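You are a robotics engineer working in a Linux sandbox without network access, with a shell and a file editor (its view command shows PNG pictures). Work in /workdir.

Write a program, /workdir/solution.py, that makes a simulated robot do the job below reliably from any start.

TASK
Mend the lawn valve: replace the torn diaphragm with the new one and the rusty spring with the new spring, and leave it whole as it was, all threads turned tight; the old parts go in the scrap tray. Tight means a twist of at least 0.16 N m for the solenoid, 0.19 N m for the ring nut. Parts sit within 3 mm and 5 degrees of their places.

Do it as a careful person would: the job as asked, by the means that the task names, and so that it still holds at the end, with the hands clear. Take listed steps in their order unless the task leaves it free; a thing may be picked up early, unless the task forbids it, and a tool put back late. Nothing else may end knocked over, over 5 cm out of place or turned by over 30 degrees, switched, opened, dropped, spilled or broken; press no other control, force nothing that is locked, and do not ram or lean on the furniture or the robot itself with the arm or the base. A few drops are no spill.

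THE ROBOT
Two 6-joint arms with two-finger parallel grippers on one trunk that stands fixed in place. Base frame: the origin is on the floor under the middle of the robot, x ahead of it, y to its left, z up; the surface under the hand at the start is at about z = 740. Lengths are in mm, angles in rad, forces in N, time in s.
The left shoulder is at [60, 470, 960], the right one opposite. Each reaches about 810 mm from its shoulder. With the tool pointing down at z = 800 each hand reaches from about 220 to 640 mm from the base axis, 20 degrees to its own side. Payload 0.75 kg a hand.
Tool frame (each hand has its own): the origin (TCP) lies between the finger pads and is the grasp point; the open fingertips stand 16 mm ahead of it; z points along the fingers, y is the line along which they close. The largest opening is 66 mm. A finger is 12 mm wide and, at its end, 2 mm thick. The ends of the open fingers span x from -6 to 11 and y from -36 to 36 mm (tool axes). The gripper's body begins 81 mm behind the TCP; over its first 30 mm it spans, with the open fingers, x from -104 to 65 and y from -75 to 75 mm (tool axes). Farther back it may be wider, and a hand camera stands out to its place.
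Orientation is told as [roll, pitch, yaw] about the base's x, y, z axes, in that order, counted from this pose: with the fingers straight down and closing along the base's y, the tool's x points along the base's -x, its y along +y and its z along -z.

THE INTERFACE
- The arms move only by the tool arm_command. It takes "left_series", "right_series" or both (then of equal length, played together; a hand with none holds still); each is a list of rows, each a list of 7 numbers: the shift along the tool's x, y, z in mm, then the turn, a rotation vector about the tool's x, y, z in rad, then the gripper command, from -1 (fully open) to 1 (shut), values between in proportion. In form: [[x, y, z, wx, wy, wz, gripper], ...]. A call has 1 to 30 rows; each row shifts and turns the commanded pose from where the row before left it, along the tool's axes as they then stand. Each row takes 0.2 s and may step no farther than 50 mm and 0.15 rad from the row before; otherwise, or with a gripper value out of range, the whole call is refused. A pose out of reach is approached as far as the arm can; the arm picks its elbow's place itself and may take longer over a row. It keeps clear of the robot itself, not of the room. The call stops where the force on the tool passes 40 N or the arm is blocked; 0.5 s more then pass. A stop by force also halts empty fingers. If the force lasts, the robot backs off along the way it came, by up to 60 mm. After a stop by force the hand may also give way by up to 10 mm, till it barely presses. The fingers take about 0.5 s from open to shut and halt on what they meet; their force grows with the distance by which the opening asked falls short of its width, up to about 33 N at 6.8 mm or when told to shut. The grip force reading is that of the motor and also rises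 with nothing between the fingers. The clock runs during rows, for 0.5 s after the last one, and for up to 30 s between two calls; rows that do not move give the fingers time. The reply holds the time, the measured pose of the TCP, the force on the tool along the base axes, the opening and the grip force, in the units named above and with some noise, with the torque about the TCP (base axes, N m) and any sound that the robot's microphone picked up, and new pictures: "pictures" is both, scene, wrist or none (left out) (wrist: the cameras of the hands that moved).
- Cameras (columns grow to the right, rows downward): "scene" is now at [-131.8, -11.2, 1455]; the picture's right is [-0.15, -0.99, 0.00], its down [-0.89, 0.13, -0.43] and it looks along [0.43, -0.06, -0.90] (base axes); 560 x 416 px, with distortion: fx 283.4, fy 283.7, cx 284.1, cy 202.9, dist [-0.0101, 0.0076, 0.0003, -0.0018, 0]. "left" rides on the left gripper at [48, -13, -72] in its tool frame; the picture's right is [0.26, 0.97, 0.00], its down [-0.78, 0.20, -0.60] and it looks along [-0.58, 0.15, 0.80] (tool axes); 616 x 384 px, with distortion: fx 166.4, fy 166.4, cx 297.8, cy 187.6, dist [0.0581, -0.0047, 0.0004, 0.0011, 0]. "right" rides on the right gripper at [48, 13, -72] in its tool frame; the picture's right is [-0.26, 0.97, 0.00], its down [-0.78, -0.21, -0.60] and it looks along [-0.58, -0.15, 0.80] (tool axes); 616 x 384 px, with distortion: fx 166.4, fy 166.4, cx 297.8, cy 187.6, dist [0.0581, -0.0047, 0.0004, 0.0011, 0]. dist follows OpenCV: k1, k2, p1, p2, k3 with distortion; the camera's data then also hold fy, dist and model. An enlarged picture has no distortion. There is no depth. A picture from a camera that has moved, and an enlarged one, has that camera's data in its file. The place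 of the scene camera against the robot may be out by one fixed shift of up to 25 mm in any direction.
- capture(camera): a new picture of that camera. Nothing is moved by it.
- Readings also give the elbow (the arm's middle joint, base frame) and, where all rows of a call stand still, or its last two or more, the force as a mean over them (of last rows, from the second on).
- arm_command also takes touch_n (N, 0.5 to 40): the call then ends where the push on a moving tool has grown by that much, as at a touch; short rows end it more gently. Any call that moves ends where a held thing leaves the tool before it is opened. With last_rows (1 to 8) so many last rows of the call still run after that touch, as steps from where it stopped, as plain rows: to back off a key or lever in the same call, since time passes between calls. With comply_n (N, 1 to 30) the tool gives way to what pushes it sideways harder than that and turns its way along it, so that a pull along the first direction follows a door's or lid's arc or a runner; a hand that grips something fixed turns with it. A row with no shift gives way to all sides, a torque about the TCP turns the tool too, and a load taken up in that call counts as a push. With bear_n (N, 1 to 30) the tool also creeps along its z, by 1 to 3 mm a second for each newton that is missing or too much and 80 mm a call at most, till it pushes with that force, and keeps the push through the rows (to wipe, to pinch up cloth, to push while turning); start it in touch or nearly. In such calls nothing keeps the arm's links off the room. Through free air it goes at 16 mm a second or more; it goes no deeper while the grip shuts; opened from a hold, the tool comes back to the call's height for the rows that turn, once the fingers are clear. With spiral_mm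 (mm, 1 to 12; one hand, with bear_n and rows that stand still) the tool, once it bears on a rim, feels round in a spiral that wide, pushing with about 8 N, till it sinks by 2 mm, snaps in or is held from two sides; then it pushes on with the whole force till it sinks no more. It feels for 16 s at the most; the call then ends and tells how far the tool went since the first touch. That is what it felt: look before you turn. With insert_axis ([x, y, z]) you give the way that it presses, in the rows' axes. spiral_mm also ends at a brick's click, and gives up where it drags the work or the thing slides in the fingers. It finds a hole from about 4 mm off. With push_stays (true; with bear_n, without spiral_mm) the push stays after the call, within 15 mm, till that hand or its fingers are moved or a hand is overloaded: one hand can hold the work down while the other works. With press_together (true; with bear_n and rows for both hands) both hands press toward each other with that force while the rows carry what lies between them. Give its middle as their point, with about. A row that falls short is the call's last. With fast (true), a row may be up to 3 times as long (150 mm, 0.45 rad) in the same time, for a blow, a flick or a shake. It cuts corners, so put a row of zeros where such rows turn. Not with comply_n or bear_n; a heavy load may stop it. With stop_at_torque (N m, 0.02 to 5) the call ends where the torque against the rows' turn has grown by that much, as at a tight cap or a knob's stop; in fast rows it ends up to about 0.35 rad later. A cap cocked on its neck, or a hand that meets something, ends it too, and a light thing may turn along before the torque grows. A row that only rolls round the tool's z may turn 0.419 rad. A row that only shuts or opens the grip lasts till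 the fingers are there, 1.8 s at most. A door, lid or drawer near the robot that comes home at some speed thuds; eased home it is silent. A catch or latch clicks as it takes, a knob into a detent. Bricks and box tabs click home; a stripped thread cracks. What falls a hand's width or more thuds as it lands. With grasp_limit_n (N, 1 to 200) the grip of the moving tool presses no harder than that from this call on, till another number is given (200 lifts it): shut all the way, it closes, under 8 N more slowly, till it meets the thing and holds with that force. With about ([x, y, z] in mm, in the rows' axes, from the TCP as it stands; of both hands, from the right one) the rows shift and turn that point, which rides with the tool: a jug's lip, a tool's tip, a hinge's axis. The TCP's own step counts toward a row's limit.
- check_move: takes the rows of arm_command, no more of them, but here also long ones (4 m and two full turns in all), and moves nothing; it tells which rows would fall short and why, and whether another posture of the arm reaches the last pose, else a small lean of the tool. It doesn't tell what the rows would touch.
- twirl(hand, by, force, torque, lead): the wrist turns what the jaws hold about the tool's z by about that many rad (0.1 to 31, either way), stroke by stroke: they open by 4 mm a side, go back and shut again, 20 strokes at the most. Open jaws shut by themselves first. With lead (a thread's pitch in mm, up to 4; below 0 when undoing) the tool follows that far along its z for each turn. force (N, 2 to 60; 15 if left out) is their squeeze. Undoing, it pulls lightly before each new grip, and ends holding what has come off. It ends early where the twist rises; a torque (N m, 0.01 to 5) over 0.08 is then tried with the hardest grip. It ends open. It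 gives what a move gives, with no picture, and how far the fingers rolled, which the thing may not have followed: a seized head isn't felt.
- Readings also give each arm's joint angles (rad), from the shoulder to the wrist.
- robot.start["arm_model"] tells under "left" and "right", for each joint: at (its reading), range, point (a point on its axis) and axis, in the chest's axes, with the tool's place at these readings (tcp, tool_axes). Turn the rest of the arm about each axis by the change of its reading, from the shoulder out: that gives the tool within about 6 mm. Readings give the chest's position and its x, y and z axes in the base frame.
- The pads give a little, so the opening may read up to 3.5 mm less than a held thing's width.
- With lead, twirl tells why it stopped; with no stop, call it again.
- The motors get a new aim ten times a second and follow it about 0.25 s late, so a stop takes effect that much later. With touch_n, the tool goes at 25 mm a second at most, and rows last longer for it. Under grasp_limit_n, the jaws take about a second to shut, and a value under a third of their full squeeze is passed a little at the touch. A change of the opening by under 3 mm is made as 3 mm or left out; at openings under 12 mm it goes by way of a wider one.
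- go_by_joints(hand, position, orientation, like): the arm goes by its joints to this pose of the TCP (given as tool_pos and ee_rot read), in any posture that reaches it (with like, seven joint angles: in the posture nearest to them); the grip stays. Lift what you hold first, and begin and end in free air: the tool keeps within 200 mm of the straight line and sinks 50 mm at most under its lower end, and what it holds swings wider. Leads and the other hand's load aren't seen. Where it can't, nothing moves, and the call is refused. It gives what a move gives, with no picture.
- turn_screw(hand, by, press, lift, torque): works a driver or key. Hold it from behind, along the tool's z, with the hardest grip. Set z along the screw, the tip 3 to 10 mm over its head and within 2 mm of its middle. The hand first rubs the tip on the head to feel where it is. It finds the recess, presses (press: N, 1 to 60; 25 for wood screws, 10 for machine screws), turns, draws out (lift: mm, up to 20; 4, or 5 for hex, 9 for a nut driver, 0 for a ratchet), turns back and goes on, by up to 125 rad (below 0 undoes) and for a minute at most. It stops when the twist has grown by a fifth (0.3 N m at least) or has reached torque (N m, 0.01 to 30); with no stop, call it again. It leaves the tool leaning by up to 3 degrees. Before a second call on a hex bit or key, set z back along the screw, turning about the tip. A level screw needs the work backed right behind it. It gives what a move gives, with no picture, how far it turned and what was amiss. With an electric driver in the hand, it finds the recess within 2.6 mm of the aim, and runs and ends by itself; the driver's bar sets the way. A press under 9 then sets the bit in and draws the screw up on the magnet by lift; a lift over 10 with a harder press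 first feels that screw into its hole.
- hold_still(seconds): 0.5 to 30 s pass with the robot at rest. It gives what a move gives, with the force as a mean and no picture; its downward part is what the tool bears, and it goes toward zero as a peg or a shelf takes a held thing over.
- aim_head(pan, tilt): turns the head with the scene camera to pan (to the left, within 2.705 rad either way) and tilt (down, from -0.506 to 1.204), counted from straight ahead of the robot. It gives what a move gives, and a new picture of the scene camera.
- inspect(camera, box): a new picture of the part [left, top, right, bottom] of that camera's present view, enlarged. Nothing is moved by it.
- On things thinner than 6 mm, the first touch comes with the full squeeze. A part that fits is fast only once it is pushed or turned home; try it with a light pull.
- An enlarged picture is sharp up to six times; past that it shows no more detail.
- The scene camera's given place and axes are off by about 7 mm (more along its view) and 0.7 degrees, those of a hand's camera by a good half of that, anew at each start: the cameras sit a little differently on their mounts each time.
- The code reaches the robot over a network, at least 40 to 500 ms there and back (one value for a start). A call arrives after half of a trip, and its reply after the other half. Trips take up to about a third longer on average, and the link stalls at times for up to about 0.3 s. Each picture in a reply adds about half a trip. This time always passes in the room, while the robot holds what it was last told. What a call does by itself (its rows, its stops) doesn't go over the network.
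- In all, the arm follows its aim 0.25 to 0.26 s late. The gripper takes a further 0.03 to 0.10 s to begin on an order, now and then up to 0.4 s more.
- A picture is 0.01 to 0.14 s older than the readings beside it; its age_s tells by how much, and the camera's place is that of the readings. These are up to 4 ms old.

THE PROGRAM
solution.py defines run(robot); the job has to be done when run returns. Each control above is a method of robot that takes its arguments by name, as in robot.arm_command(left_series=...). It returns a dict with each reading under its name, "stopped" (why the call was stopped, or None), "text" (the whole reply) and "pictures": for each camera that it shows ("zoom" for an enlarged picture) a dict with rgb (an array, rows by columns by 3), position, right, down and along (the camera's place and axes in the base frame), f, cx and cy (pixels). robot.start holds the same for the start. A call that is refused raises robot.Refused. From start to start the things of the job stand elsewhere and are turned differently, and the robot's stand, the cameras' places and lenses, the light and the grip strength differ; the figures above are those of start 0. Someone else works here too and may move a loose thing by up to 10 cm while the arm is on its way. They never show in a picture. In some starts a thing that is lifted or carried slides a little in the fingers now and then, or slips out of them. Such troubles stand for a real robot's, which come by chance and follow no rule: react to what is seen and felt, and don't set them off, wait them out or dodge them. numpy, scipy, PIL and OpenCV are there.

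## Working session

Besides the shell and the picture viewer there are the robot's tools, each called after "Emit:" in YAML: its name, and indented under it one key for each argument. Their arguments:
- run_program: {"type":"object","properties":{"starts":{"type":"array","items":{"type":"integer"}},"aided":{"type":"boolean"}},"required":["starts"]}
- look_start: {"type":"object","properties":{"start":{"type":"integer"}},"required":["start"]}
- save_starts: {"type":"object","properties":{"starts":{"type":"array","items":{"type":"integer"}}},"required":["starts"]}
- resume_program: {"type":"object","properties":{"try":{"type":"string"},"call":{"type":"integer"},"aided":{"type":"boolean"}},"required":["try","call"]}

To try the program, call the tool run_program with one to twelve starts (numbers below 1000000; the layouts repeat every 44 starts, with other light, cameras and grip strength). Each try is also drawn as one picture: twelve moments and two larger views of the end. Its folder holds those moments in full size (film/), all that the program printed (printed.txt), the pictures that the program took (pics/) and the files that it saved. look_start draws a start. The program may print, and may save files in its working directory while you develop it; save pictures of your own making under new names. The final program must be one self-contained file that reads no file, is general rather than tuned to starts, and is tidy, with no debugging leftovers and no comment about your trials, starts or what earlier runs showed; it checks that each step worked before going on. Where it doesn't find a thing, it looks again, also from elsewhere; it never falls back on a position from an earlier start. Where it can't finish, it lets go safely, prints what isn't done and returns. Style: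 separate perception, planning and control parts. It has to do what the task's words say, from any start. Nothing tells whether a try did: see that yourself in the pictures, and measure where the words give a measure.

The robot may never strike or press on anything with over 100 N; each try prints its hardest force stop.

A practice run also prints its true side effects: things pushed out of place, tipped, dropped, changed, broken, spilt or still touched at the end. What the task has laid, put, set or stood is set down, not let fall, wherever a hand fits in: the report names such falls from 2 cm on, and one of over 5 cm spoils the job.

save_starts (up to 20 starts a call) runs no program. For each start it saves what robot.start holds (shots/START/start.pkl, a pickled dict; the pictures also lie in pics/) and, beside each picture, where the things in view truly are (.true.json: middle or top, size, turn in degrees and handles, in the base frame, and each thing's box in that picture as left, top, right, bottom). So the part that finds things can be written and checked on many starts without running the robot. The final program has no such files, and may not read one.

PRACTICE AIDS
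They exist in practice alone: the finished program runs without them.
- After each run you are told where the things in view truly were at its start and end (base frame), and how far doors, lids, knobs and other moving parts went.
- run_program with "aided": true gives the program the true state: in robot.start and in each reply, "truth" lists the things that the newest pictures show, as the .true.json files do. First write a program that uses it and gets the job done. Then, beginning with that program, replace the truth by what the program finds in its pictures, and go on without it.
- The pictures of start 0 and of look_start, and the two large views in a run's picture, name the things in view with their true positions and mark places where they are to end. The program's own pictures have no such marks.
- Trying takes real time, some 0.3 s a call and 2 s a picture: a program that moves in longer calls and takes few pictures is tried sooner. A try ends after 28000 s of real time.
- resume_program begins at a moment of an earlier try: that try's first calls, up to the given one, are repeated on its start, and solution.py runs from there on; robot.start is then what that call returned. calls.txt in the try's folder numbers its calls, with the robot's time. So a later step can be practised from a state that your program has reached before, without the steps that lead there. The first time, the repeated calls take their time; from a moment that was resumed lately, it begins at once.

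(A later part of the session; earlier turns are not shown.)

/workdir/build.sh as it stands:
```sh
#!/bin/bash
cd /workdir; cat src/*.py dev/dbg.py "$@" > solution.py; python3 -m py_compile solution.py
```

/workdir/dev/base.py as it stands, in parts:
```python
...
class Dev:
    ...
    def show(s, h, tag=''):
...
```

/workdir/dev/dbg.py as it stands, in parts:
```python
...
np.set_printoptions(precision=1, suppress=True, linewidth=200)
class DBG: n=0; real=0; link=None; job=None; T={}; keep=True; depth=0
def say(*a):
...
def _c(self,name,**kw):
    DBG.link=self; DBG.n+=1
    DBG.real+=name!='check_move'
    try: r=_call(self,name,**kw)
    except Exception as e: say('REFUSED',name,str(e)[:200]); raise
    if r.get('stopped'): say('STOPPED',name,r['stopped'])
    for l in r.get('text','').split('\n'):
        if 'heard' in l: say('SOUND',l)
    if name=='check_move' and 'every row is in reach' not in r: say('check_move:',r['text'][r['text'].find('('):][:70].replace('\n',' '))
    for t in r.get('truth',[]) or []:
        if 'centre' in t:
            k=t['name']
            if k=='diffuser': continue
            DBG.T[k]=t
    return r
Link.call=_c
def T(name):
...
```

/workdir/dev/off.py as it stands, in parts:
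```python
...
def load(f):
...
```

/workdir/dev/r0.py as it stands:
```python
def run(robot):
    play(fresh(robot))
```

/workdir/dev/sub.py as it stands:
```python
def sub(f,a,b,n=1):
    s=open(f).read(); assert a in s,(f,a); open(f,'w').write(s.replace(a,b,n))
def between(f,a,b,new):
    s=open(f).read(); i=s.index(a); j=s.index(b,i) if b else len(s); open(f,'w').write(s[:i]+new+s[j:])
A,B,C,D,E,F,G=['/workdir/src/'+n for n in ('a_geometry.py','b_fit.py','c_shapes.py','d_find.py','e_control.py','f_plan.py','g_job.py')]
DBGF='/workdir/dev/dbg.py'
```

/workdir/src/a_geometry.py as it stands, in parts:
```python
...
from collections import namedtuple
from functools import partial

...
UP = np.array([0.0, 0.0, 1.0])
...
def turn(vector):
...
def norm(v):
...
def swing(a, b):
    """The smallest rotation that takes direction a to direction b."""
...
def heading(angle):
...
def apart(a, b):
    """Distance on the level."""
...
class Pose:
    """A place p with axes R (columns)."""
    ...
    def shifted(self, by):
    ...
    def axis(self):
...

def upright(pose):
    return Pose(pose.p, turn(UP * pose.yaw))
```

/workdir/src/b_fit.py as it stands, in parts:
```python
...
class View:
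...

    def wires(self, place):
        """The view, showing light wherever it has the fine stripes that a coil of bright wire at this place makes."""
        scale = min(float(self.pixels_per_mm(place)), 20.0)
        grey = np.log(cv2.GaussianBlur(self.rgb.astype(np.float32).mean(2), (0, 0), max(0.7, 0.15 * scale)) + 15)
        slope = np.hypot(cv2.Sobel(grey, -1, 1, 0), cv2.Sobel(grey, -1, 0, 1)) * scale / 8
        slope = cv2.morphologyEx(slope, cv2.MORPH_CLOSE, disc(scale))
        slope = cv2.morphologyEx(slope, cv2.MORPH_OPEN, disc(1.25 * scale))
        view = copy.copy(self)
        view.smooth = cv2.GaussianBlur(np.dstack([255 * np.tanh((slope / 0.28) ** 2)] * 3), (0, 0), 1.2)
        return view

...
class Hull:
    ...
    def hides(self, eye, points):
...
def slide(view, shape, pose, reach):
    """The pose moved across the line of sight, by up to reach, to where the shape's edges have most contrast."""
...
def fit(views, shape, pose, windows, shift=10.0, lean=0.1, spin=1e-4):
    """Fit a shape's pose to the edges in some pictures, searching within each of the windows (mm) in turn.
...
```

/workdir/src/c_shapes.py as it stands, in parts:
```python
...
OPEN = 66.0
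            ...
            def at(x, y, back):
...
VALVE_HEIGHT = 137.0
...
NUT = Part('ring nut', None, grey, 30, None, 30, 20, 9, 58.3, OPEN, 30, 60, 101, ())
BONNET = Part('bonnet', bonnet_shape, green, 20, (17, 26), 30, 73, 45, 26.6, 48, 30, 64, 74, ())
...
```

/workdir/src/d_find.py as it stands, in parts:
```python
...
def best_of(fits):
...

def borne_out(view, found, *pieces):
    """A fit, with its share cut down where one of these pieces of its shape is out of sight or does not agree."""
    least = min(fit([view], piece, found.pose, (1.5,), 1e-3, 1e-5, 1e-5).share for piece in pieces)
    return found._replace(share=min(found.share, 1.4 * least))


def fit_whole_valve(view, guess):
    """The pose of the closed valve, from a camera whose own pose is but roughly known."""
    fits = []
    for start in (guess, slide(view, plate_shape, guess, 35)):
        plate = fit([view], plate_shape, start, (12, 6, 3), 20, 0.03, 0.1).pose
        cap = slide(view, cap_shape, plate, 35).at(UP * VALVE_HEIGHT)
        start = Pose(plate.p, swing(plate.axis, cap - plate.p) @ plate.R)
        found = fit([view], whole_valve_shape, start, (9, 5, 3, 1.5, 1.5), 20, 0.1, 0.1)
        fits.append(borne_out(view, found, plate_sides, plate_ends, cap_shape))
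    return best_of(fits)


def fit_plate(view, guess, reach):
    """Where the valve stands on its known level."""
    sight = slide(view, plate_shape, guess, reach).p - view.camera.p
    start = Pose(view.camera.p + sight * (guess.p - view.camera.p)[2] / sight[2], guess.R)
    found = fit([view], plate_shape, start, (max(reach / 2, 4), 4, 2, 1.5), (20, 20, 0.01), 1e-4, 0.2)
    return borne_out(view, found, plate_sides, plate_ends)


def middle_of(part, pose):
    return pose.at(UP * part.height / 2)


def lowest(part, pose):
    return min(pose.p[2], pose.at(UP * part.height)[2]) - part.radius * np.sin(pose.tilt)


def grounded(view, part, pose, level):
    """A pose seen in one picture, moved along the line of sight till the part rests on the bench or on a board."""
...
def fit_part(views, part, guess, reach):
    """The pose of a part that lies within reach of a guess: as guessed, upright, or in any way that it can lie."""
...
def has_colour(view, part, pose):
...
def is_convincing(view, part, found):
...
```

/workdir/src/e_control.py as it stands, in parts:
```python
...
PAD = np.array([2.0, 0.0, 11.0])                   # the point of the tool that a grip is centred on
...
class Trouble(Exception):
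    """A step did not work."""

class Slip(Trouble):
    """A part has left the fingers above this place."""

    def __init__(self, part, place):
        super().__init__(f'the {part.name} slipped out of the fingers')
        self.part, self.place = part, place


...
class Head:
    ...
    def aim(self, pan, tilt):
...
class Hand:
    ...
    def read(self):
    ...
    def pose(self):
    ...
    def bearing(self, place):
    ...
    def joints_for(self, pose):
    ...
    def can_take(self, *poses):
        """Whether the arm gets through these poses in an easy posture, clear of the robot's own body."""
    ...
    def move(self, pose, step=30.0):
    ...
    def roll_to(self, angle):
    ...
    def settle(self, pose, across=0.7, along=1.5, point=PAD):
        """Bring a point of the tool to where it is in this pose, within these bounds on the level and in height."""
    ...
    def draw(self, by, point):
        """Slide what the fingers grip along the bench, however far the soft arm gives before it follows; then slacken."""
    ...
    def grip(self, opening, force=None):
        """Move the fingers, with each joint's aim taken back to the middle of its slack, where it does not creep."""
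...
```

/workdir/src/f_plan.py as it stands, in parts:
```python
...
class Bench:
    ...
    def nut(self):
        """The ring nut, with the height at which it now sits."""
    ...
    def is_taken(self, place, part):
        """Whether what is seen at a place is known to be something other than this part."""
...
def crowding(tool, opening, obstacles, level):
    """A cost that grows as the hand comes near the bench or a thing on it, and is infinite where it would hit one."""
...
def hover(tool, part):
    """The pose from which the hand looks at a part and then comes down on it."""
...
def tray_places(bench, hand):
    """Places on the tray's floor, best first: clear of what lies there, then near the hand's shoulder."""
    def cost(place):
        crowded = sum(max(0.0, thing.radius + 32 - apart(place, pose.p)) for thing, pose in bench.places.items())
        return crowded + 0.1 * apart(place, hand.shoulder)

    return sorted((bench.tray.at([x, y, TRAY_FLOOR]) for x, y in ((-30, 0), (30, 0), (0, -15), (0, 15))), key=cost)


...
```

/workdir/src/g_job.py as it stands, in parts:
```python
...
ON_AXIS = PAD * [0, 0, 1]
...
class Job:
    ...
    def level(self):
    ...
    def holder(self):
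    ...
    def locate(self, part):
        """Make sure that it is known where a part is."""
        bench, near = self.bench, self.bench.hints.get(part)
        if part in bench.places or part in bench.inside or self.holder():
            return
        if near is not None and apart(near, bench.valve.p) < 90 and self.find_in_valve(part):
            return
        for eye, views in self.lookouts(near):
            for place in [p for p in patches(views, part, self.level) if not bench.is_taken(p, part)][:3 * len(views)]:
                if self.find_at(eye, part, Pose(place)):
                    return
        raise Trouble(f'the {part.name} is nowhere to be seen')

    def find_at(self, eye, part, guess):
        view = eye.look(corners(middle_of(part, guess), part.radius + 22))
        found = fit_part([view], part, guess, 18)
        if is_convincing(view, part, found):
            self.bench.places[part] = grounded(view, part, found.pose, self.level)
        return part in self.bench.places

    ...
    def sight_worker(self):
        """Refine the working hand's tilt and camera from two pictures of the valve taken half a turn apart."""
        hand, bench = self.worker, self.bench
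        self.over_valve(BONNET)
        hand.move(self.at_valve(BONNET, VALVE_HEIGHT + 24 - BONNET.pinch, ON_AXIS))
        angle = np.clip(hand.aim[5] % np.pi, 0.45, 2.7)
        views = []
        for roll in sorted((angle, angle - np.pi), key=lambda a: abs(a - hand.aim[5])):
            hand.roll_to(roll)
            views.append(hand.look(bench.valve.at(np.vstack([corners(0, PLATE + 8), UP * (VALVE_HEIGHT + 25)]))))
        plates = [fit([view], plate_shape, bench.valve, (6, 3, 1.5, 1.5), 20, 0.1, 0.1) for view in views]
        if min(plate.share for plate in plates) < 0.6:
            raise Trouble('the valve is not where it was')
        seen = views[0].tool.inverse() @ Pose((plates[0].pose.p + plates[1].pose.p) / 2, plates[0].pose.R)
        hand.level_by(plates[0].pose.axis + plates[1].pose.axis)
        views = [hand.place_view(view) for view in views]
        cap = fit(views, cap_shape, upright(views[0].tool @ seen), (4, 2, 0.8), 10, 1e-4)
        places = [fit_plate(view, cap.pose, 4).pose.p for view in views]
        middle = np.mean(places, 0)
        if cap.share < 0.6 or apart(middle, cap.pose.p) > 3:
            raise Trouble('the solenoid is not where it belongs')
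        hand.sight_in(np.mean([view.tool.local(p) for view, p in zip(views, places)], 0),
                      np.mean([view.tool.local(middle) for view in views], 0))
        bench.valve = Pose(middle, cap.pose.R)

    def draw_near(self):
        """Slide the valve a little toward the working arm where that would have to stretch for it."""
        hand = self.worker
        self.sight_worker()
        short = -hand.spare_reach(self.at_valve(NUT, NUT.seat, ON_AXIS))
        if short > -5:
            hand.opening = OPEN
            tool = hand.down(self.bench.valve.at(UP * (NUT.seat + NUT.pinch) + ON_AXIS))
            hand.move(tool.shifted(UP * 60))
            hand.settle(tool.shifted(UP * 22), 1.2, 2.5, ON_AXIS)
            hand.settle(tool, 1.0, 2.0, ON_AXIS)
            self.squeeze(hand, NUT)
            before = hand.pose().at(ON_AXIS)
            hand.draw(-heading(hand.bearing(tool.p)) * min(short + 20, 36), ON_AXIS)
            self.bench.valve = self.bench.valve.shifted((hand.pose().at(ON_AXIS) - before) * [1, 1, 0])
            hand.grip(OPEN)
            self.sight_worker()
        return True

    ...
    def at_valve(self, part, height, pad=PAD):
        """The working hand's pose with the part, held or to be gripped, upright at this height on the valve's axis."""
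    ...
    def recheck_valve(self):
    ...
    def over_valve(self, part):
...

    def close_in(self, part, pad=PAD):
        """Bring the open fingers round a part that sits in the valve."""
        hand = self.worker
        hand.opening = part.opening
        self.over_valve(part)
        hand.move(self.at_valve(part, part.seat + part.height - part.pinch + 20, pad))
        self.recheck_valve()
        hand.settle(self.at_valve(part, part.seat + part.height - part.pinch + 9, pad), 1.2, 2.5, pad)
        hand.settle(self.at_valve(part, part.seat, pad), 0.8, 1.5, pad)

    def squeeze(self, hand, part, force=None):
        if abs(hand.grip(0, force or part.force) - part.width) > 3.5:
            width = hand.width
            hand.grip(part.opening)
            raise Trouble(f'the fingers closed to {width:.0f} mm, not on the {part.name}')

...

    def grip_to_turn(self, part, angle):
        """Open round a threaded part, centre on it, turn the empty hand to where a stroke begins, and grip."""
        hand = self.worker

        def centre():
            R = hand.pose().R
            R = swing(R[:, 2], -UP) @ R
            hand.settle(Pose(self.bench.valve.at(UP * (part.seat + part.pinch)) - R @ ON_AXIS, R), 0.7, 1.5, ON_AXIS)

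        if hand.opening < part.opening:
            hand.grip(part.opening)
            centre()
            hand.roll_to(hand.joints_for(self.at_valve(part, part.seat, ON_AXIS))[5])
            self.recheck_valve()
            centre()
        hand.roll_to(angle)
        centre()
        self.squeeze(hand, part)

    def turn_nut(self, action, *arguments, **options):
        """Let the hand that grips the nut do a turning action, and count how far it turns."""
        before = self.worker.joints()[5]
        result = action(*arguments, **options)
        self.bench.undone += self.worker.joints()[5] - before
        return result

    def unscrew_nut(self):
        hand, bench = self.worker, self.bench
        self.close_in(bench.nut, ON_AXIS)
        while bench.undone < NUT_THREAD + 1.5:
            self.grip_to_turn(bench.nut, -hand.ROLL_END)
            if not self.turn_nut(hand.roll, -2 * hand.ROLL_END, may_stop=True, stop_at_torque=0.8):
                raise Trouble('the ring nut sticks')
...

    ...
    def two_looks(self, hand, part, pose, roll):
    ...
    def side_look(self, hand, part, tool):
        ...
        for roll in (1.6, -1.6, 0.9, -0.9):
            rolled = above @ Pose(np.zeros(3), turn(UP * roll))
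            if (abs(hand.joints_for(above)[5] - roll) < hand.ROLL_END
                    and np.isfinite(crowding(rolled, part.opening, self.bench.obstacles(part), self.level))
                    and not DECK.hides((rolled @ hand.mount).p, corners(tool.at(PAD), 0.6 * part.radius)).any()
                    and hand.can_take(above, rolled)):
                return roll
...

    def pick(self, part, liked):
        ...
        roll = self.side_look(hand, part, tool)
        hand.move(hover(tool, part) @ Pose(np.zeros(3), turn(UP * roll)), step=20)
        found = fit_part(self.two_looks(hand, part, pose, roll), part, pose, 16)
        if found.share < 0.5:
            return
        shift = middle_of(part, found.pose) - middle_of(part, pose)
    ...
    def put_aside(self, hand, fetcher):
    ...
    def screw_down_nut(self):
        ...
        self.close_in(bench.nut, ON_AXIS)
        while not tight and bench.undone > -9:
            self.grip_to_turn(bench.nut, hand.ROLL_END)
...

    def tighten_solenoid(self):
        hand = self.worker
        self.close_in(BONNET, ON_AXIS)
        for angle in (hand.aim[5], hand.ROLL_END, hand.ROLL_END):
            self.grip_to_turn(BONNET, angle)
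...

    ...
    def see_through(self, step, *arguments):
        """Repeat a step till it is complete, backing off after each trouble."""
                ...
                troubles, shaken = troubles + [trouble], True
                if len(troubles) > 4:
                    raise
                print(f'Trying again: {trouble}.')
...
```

```bash
cd /workdir && cat > dev/an23.py <<'EOF'
exec(open('/workdir/dev/off.py').read())
def hues(view):
    v=copy.copy(view); m=view.smooth.mean(2,keepdims=True); v.smooth=270*(view.smooth-m)/(m+40); return v
fs=sorted(glob.glob('/workdir/runs/033_start*/z_*plate*.pkl')); fs=[f for f in fs if ('start30' not in f or int(f.split('z_')[1][:4])<60) and '0112' not in f]
for f in fs:
    v=load(f); P=v.poses[0]
    h=fit([hues(v)],plate_shape,P,(5,3,1.5),20,0.1,0.1); r=fit([v],plate_shape,h.pose,(0.7,0.5),20,0.1,0.1)
    l=fit([hues(v)],plate_shape,P,(4,4,2,1.5),(20,20,0.01),1e-4,0.2)
    u=fit([v],plate_shape,r.pose,(0.7,0.5),20,0.1,0.1)
    print(f[14:36],'cam z %.0f'%(v.camera.p-P.p)[2],'free-locked',r.pose.p-P.p,'tilt',np.degrees(r.pose.axis[:2]),'mouth',r.pose.at(UP*70)-P.at(UP*70),'%.2f %.2f'%(h.share,r.share),r.count,'huelock',(l.pose.p-P.p)[:2],'%.2f'%l.share)
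EOF
python3 dev/an23.py
```

```text
033_start0/z_0042_plat cam z 262 free-locked [ 0.38 -0.6   1.99] tilt [ 0.6  -0.12] mouth [ 1.12 -0.75  1.99] 1.00 1.00 93 huelock [-0.14 -0.72] 1.00
033_start17/z_0073_pla cam z 155 free-locked [-0.01  0.24  0.83] tilt [ 0.12 -0.32] mouth [ 0.15 -0.16  0.83] 0.97 1.00 57 huelock [0.52 0.42] 0.98
033_start17/z_0092_pla cam z 160 free-locked [-0.01  0.14  0.91] tilt [ 0.06 -0.45] mouth [ 0.06 -0.41  0.91] 0.97 1.00 57 huelock [0.5 0.4] 0.97
033_start17/z_0520_pla cam z 156 free-locked [0.04 0.65 0.94] tilt [0.14 0.08] mouth [0.22 0.74 0.94] 0.95 1.00 56 huelock [0.53 0.39] 0.98
033_start24/z_0076_pla cam z 155 free-locked [-0.22  1.46  1.29] tilt [0.34 0.64] mouth [0.2  2.24 1.29] 1.00 1.00 56 huelock [0.42 0.47] 1.00
033_start24/z_0089_pla cam z 156 free-locked [-0.14  0.84  1.03] tilt [0.41 0.14] mouth [0.35 1.01 1.02] 1.00 1.00 56 huelock [0.41 0.58] 1.00
033_start24/z_0109_pla cam z 159 free-locked [-0.07  0.46  1.12] tilt [ 0.25 -0.25] mouth [0.23 0.15 1.12] 1.00 1.00 57 huelock [0.38 0.57] 1.00
033_start24/z_0671_pla cam z 156 free-locked [-0.14  1.02  1.17] tilt [0.2  0.29] mouth [0.1  1.37 1.17] 0.98 1.00 56 huelock [0.41 0.53] 1.00
033_start24/z_0698_pla cam z 156 free-locked [ 0.03 -0.69  0.85] tilt [ 0.48 -1.33] mouth [ 0.62 -2.32  0.83] 1.00 1.00 56 huelock [0.44 0.58] 0.98
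033_start24/z_0708_pla cam z 154 free-locked [ 0.01 -0.35  0.99] tilt [ 0.48 -1.08] mouth [ 0.6  -1.67  0.98] 1.00 1.00 56 huelock [0.37 0.56] 1.00
033_start29/z_0054_pla cam z 260 free-locked [-0.09  0.52  3.45] tilt [-0.42 -1.19] mouth [-0.6  -0.93  3.43] 1.00 1.00 93 huelock [0.51 0.69] 0.85
033_start29/z_0148_pla cam z 150 free-locked [-0.02  0.34  0.71] tilt [ 0.4  -0.26] mouth [0.47 0.03 0.71] 1.00 1.00 52 huelock [0.48 0.44] 1.00
033_start29/z_0174_pla cam z 153 free-locked [-0.04  0.22  0.79] tilt [ 0.4  -0.44] mouth [ 0.46 -0.32  0.78] 1.00 1.00 54 huelock [0.46 0.5 ] 1.00
033_start29/z_0616_pla cam z 154 free-locked [-0.02  0.61  0.79] tilt [ 0.52 -0.13] mouth [0.62 0.45 0.79] 0.98 1.00 57 huelock [0.46 0.5 ] 1.00
033_start29/z_0637_pla cam z 149 free-locked [0.06 1.27 0.89] tilt [0.61 0.49] mouth [0.8  1.86 0.89] 1.00 1.00 54 huelock [0.48 0.49] 1.00
033_start3/z_0059_plat cam z 183 free-locked [-0.12  0.59  1.16] tilt [0.35 0.06] mouth [0.31 0.66 1.16] 1.00 1.00 57 huelock [0.34 0.6 ] 1.00
033_start3/z_0074_plat cam z 151 free-locked [-0.09  0.69  1.39] tilt [ 0.28 -0.11] mouth [0.24 0.56 1.39] 1.00 1.00 49 huelock [0.34 0.57] 1.00
033_start3/z_0080_plat cam z 183 free-locked [-0.12  0.62  1.21] tilt [0.33 0.09] mouth [0.29 0.73 1.21] 0.98 1.00 55 huelock [0.32 0.63] 1.00
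033_start3/z_0086_plat cam z 184 free-locked [-0.12  0.57  1.09] tilt [0.36 0.07] mouth [0.32 0.65 1.09] 1.00 1.00 57 huelock [0.32 0.63] 1.00
033_start3/z_0104_plat cam z 154 free-locked [-0.13  0.82  1.48] tilt [ 0.28 -0.03] mouth [0.21 0.78 1.48] 0.98 1.00 50 huelock [0.34 0.6 ] 0.96
033_start3/z_0110_plat cam z 189 free-locked [-0.11  0.53  1.1 ] tilt [0.33 0.03] mouth [0.3  0.57 1.1 ] 0.97 1.00 56 huelock [0.33 0.57] 0.98
033_start3/z_0152_plat cam z 159 free-locked [-0.05  0.52  1.29] tilt [ 0.21 -0.18] mouth [0.21 0.31 1.29] 0.98 1.00 53 huelock [0.34 0.58] 1.00
033_start30/z_0043_pla cam z 258 free-locked [-0.77 -0.92 -0.29] tilt [0.37 0.32] mouth [-0.32 -0.53 -0.3 ] 1.00 0.68 94 huelock [-0.02 -1.49] 0.68
033_start30/z_0048_pla cam z 245 free-locked [-0.35 -1.2   0.58] tilt [ 0.2  -1.12] mouth [-0.1  -2.56  0.57] 1.00 0.70 93 huelock [-0.57 -1.19] 0.93
033_start30/z_0058_pla cam z 244 free-locked [-0.18 -1.27  0.67] tilt [ 0.37 -1.58] mouth [ 0.28 -3.2   0.64] 1.00 0.64 91 huelock [-0.57 -1.29] 0.82
033_start43/z_0042_pla cam z 256 free-locked [-0.08 -0.25  2.54] tilt [-0.    1.18] mouth [-0.08  1.19  2.53] 1.00 1.00 94 huelock [ 0.07 -0.95] 0.99
033_start43/z_0108_pla cam z 159 free-locked [-0.23 -0.59  0.78] tilt [ 0.39 -0.23] mouth [ 0.25 -0.87  0.78] 1.00 1.00 55 huelock [ 0.23 -0.57] 0.98
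```

```bash
cd /workdir && cat > /tmp/ed.py <<'EOF'
exec(open('/workdir/dev/sub.py').read())
sub(B,'''    def wires(self, place):''','''    def hues(self):
        """The view without its light and shade, so that the edge of a shadow does not show."""
        view, light = copy.copy(self), self.smooth.mean(2, keepdims=True)
        view.smooth = 270 * (self.smooth - light) / (light + 40)
        return view

    def wires(self, place):''')
between(D,"def borne_out(","def middle_of(",'''def borne_out(view, found, *pieces):
    """A fit, with its share cut down where one of these pieces of its shape is out of sight or does not agree."""
    least = min(fit([view], piece, found.pose, (2.5,), 1e-3, 1e-5, 1e-5).share for piece in pieces)
    return found._replace(share=min(found.share, 1.4 * least))


def fit_freely(view, shape, start):
    """Fit a shape of the valve on the hues, then on the plain picture, whose edges are truer where they show."""
    found = fit([view.hues()], shape, start, (9, 5, 3, 2), 20, 0.1, 0.1)
    return found._replace(pose=fit([view], shape, found.pose, (0.8, 0.5), 20, 0.1, 0.1).pose)


def fit_whole_valve(view, guess):
    """The pose of the closed valve, from a camera whose own pose is but roughly known."""
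    fits, hues = [], view.hues()
    for start in (guess, slide(hues, plate_shape, guess, 35)):
        plate = fit([hues], plate_shape, start, (12, 6, 3), 20, 0.03, 0.1).pose
        cap = slide(hues, cap_shape, plate, 35).at(UP * VALVE_HEIGHT)
        found = fit_freely(view, whole_valve_shape, Pose(plate.p, swing(plate.axis, cap - plate.p) @ plate.R))
        fits.append(borne_out(hues, found, plate_sides, plate_ends, cap_shape))
    return best_of(fits)


def fit_plate(view, guess, reach):
    """Where the valve stands on its known level."""
    view = view.hues()
    sight = slide(view, plate_shape, guess, reach).p - view.camera.p
    start = Pose(view.camera.p + sight * (guess.p - view.camera.p)[2] / sight[2], guess.R)
    found = fit([view], plate_shape, start, (max(reach / 2, 4), 4, 3, 2), (20, 20, 0.01), 1e-4, 0.2)
    return borne_out(view, found, plate_sides, plate_ends)


''')
sub(G,"plates = [fit([view], plate_shape, bench.valve, (6, 3, 1.5, 1.5), 20, 0.1, 0.1) for view in views]","plates = [fit_freely(view, plate_shape, bench.valve) for view in views]")
sub(G,"if cap.share < 0.6 or apart(middle, cap.pose.p) > 3:","if cap.share < 0.6 or apart(middle, cap.pose.p) > 4:")
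between(G,"            hand.opening = OPEN\n            tool = hand.down","            before = hand.pose().at(ON_AXIS)\n            hand.draw","            self.close_in(NUT, 0.0)\n            self.squeeze(hand, NUT)\n")
sub(G,"hand.draw(-heading(hand.bearing(tool.p)) * min","hand.draw(-heading(hand.bearing(before)) * min")
between(G,"    def close_in(","    def squeeze(",'''    def close_in(self, part, angle=None):
        """Bring the open fingers round a part that sits in the valve; one that is to be turned, with the wrist at an angle.

        The empty hand only turns above the part, where the fingers cannot catch on its ribs."""
        hand, pad, clear = self.worker, PAD if angle is None else ON_AXIS, part.height - part.pinch + 9
        if hand.opening == 0:
            hand.grip(part.opening)
            hand.move(hand.pose().shifted(UP * (clear + 11)), step=15)
            hand.roll_to(hand.joints_for(self.at_valve(part, part.seat, pad))[5])
        else:
            hand.opening = part.opening
            self.over_valve(part)
            hand.move(self.at_valve(part, part.seat + clear + 11, pad))
        self.recheck_valve()
        tool = self.at_valve(part, part.seat, pad)
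        if angle is not None:
            tool = tool @ rolled(hand.joints_for(tool)[5] - angle)
            hand.roll_to(angle)
        hand.settle(tool.shifted(UP * clear), 1.0, 2.5, pad)
        hand.settle(tool, 0.9, 1.7, pad)

''')
between(G,"    def grip_to_turn(","    def turn_nut(",'''    def grip_to_turn(self, part, angle):
        self.close_in(part, angle)
        self.squeeze(self.worker, part)

''')
sub(G,"            self.close_in(NUT, 0.0)\n            self.squeeze(hand, NUT)\n","            self.grip_to_turn(NUT, 0.0)\n")
sub(G,"        self.close_in(bench.nut, ON_AXIS)\n        while bench.undone <","        while bench.undone <")
sub(G,"        self.close_in(bench.nut, ON_AXIS)\n        while not tight","        while not tight")
sub(G,"        self.close_in(BONNET, ON_AXIS)\n        for angle in (hand.aim[5], hand.ROLL_END, hand.ROLL_END):","        for angle in (1.0, hand.ROLL_END, hand.ROLL_END):")
sub(A,"def upright(pose):",'''def rolled(angle):
    return Pose(np.zeros(3), turn(UP * angle))


def upright(pose):''')
sub(G,"            rolled = above @ Pose(np.zeros(3), turn(UP * roll))\n","            aside = above @ rolled(roll)\n")
sub(G,"crowding(rolled, part","crowding(aside, part"); sub(G,"DECK.hides((rolled @","DECK.hides((aside @"); sub(G,"can_take(above, rolled)","can_take(above, aside)")
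sub(G,"hover(tool, part) @ Pose(np.zeros(3), turn(UP * roll))","hover(tool, part) @ rolled(roll)")
sub(G,'''        found = fit_part(self.two_looks(hand, part, pose, roll), part, pose, 16)
        if found.share < 0.5:
''','''        views = self.two_looks(hand, part, pose, roll)
        found = fit_part(views, part, pose, 16)
        if found.share < 0.5 or not has_colour(views[0], part, found.pose):
''')
sub(G,'''        if is_convincing(view, part, found):
            self.bench.places[part] = grounded(view, part, found.pose, self.level)
''','''        pose = grounded(view, part, found.pose, self.level)
        if is_convincing(view, part, found) and not self.bench.is_taken(middle_of(part, pose), part):
            self.bench.places[part] = pose
''')
sub(G,'''        raise Trouble(f'the {part.name} is nowhere to be seen')

    def find_at''','''        raise Lost(f'the {part.name} is nowhere to be seen')

    def find_at''')
sub(E,'''class Slip(Trouble):''','''class Lost(Trouble):
    """A part cannot be found anywhere."""


class Slip(Trouble):''')
sub(F,"for x, y in ((-30, 0), (30, 0), (0, -15), (0, 15))), key=cost)","for x in (-32, 32, 0) for y in (-9, 9)), key=cost)")
sub(F,"max(0.0, thing.radius + 32 - apart(place, pose.p))","max(0.0, thing.radius + 40 - apart(place, pose.p))")
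open(G,'a').write('''
    def give_up(self):
        """Set down what is held, where there is room for it, and take the hands away."""
        for action in (self.back_off, self.empty_hands, self.empty_hands, self.back_off, self.clear_hands):
            with suppress(Trouble, self.link.robot.Refused):
                action()

    def empty_hands(self):
        if self.holder():
            self.put_aside(self.holder(), self.holder())

    def do_all(self):
        """Work through the steps; returns those that are not done. A lost old part does not hold up the mending."""
        steps, not_done = self.steps(), []
        for number, (name, step, *arguments) in enumerate(steps):
            try:
                self.see_through(step, *arguments)
            except (Trouble, self.link.robot.Refused) as trouble:
                not_done.append(f'{name} ({trouble})')
                if not (isinstance(trouble, Lost) and step == self.scrap):
                    self.give_up()
                    return not_done + [later for later, *_ in steps[number + 1:-1]]
        return not_done


def run(robot):
    not_done = Job(robot).do_all()
    print('Not done: ' + '; '.join(not_done) + '.' if not_done else 'The valve is mended and the old parts are in the scrap tray.')
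''')
sub(A,"from functools import partial","from contextlib import suppress\nfrom functools import partial")
sub(G,"                if len(troubles) > 4:\n","                if len(troubles) > 4 or sum(isinstance(t, Lost) for t in troubles) > 1:\n")
sub(DBGF,"            DBG.T[k]=t\n","""            o=DBG.T.get(k); job=DBG.job
            if o and job and job.bench and norm(np.subtract(o['centre'],t['centre'])[:2])>6 and k not in DBG.handled and k not in ('solenoid','ring nut'): say('MOVED',k,o['centre'],t['centre'],'last seen at',o['n'])
            DBG.handled.discard(k); t=dict(t,n=DBG.n); DBG.T[k]=t
""")
sub(DBGF,"    return r\nLink.call=_c","    if DBG.job and DBG.job.holder(): DBG.handled.add({'bonnet':'valve bonnet'}.get(DBG.job.holder().hold.part.name,DBG.job.holder().hold.part.name))\n    return r\nLink.call=_c")
sub(DBGF,"keep=True; depth=0","keep=True; depth=0; handled=set()")
EOF
python3 /tmp/ed.py && ./build.sh dev/r0.py
```

```text
(no output)
```

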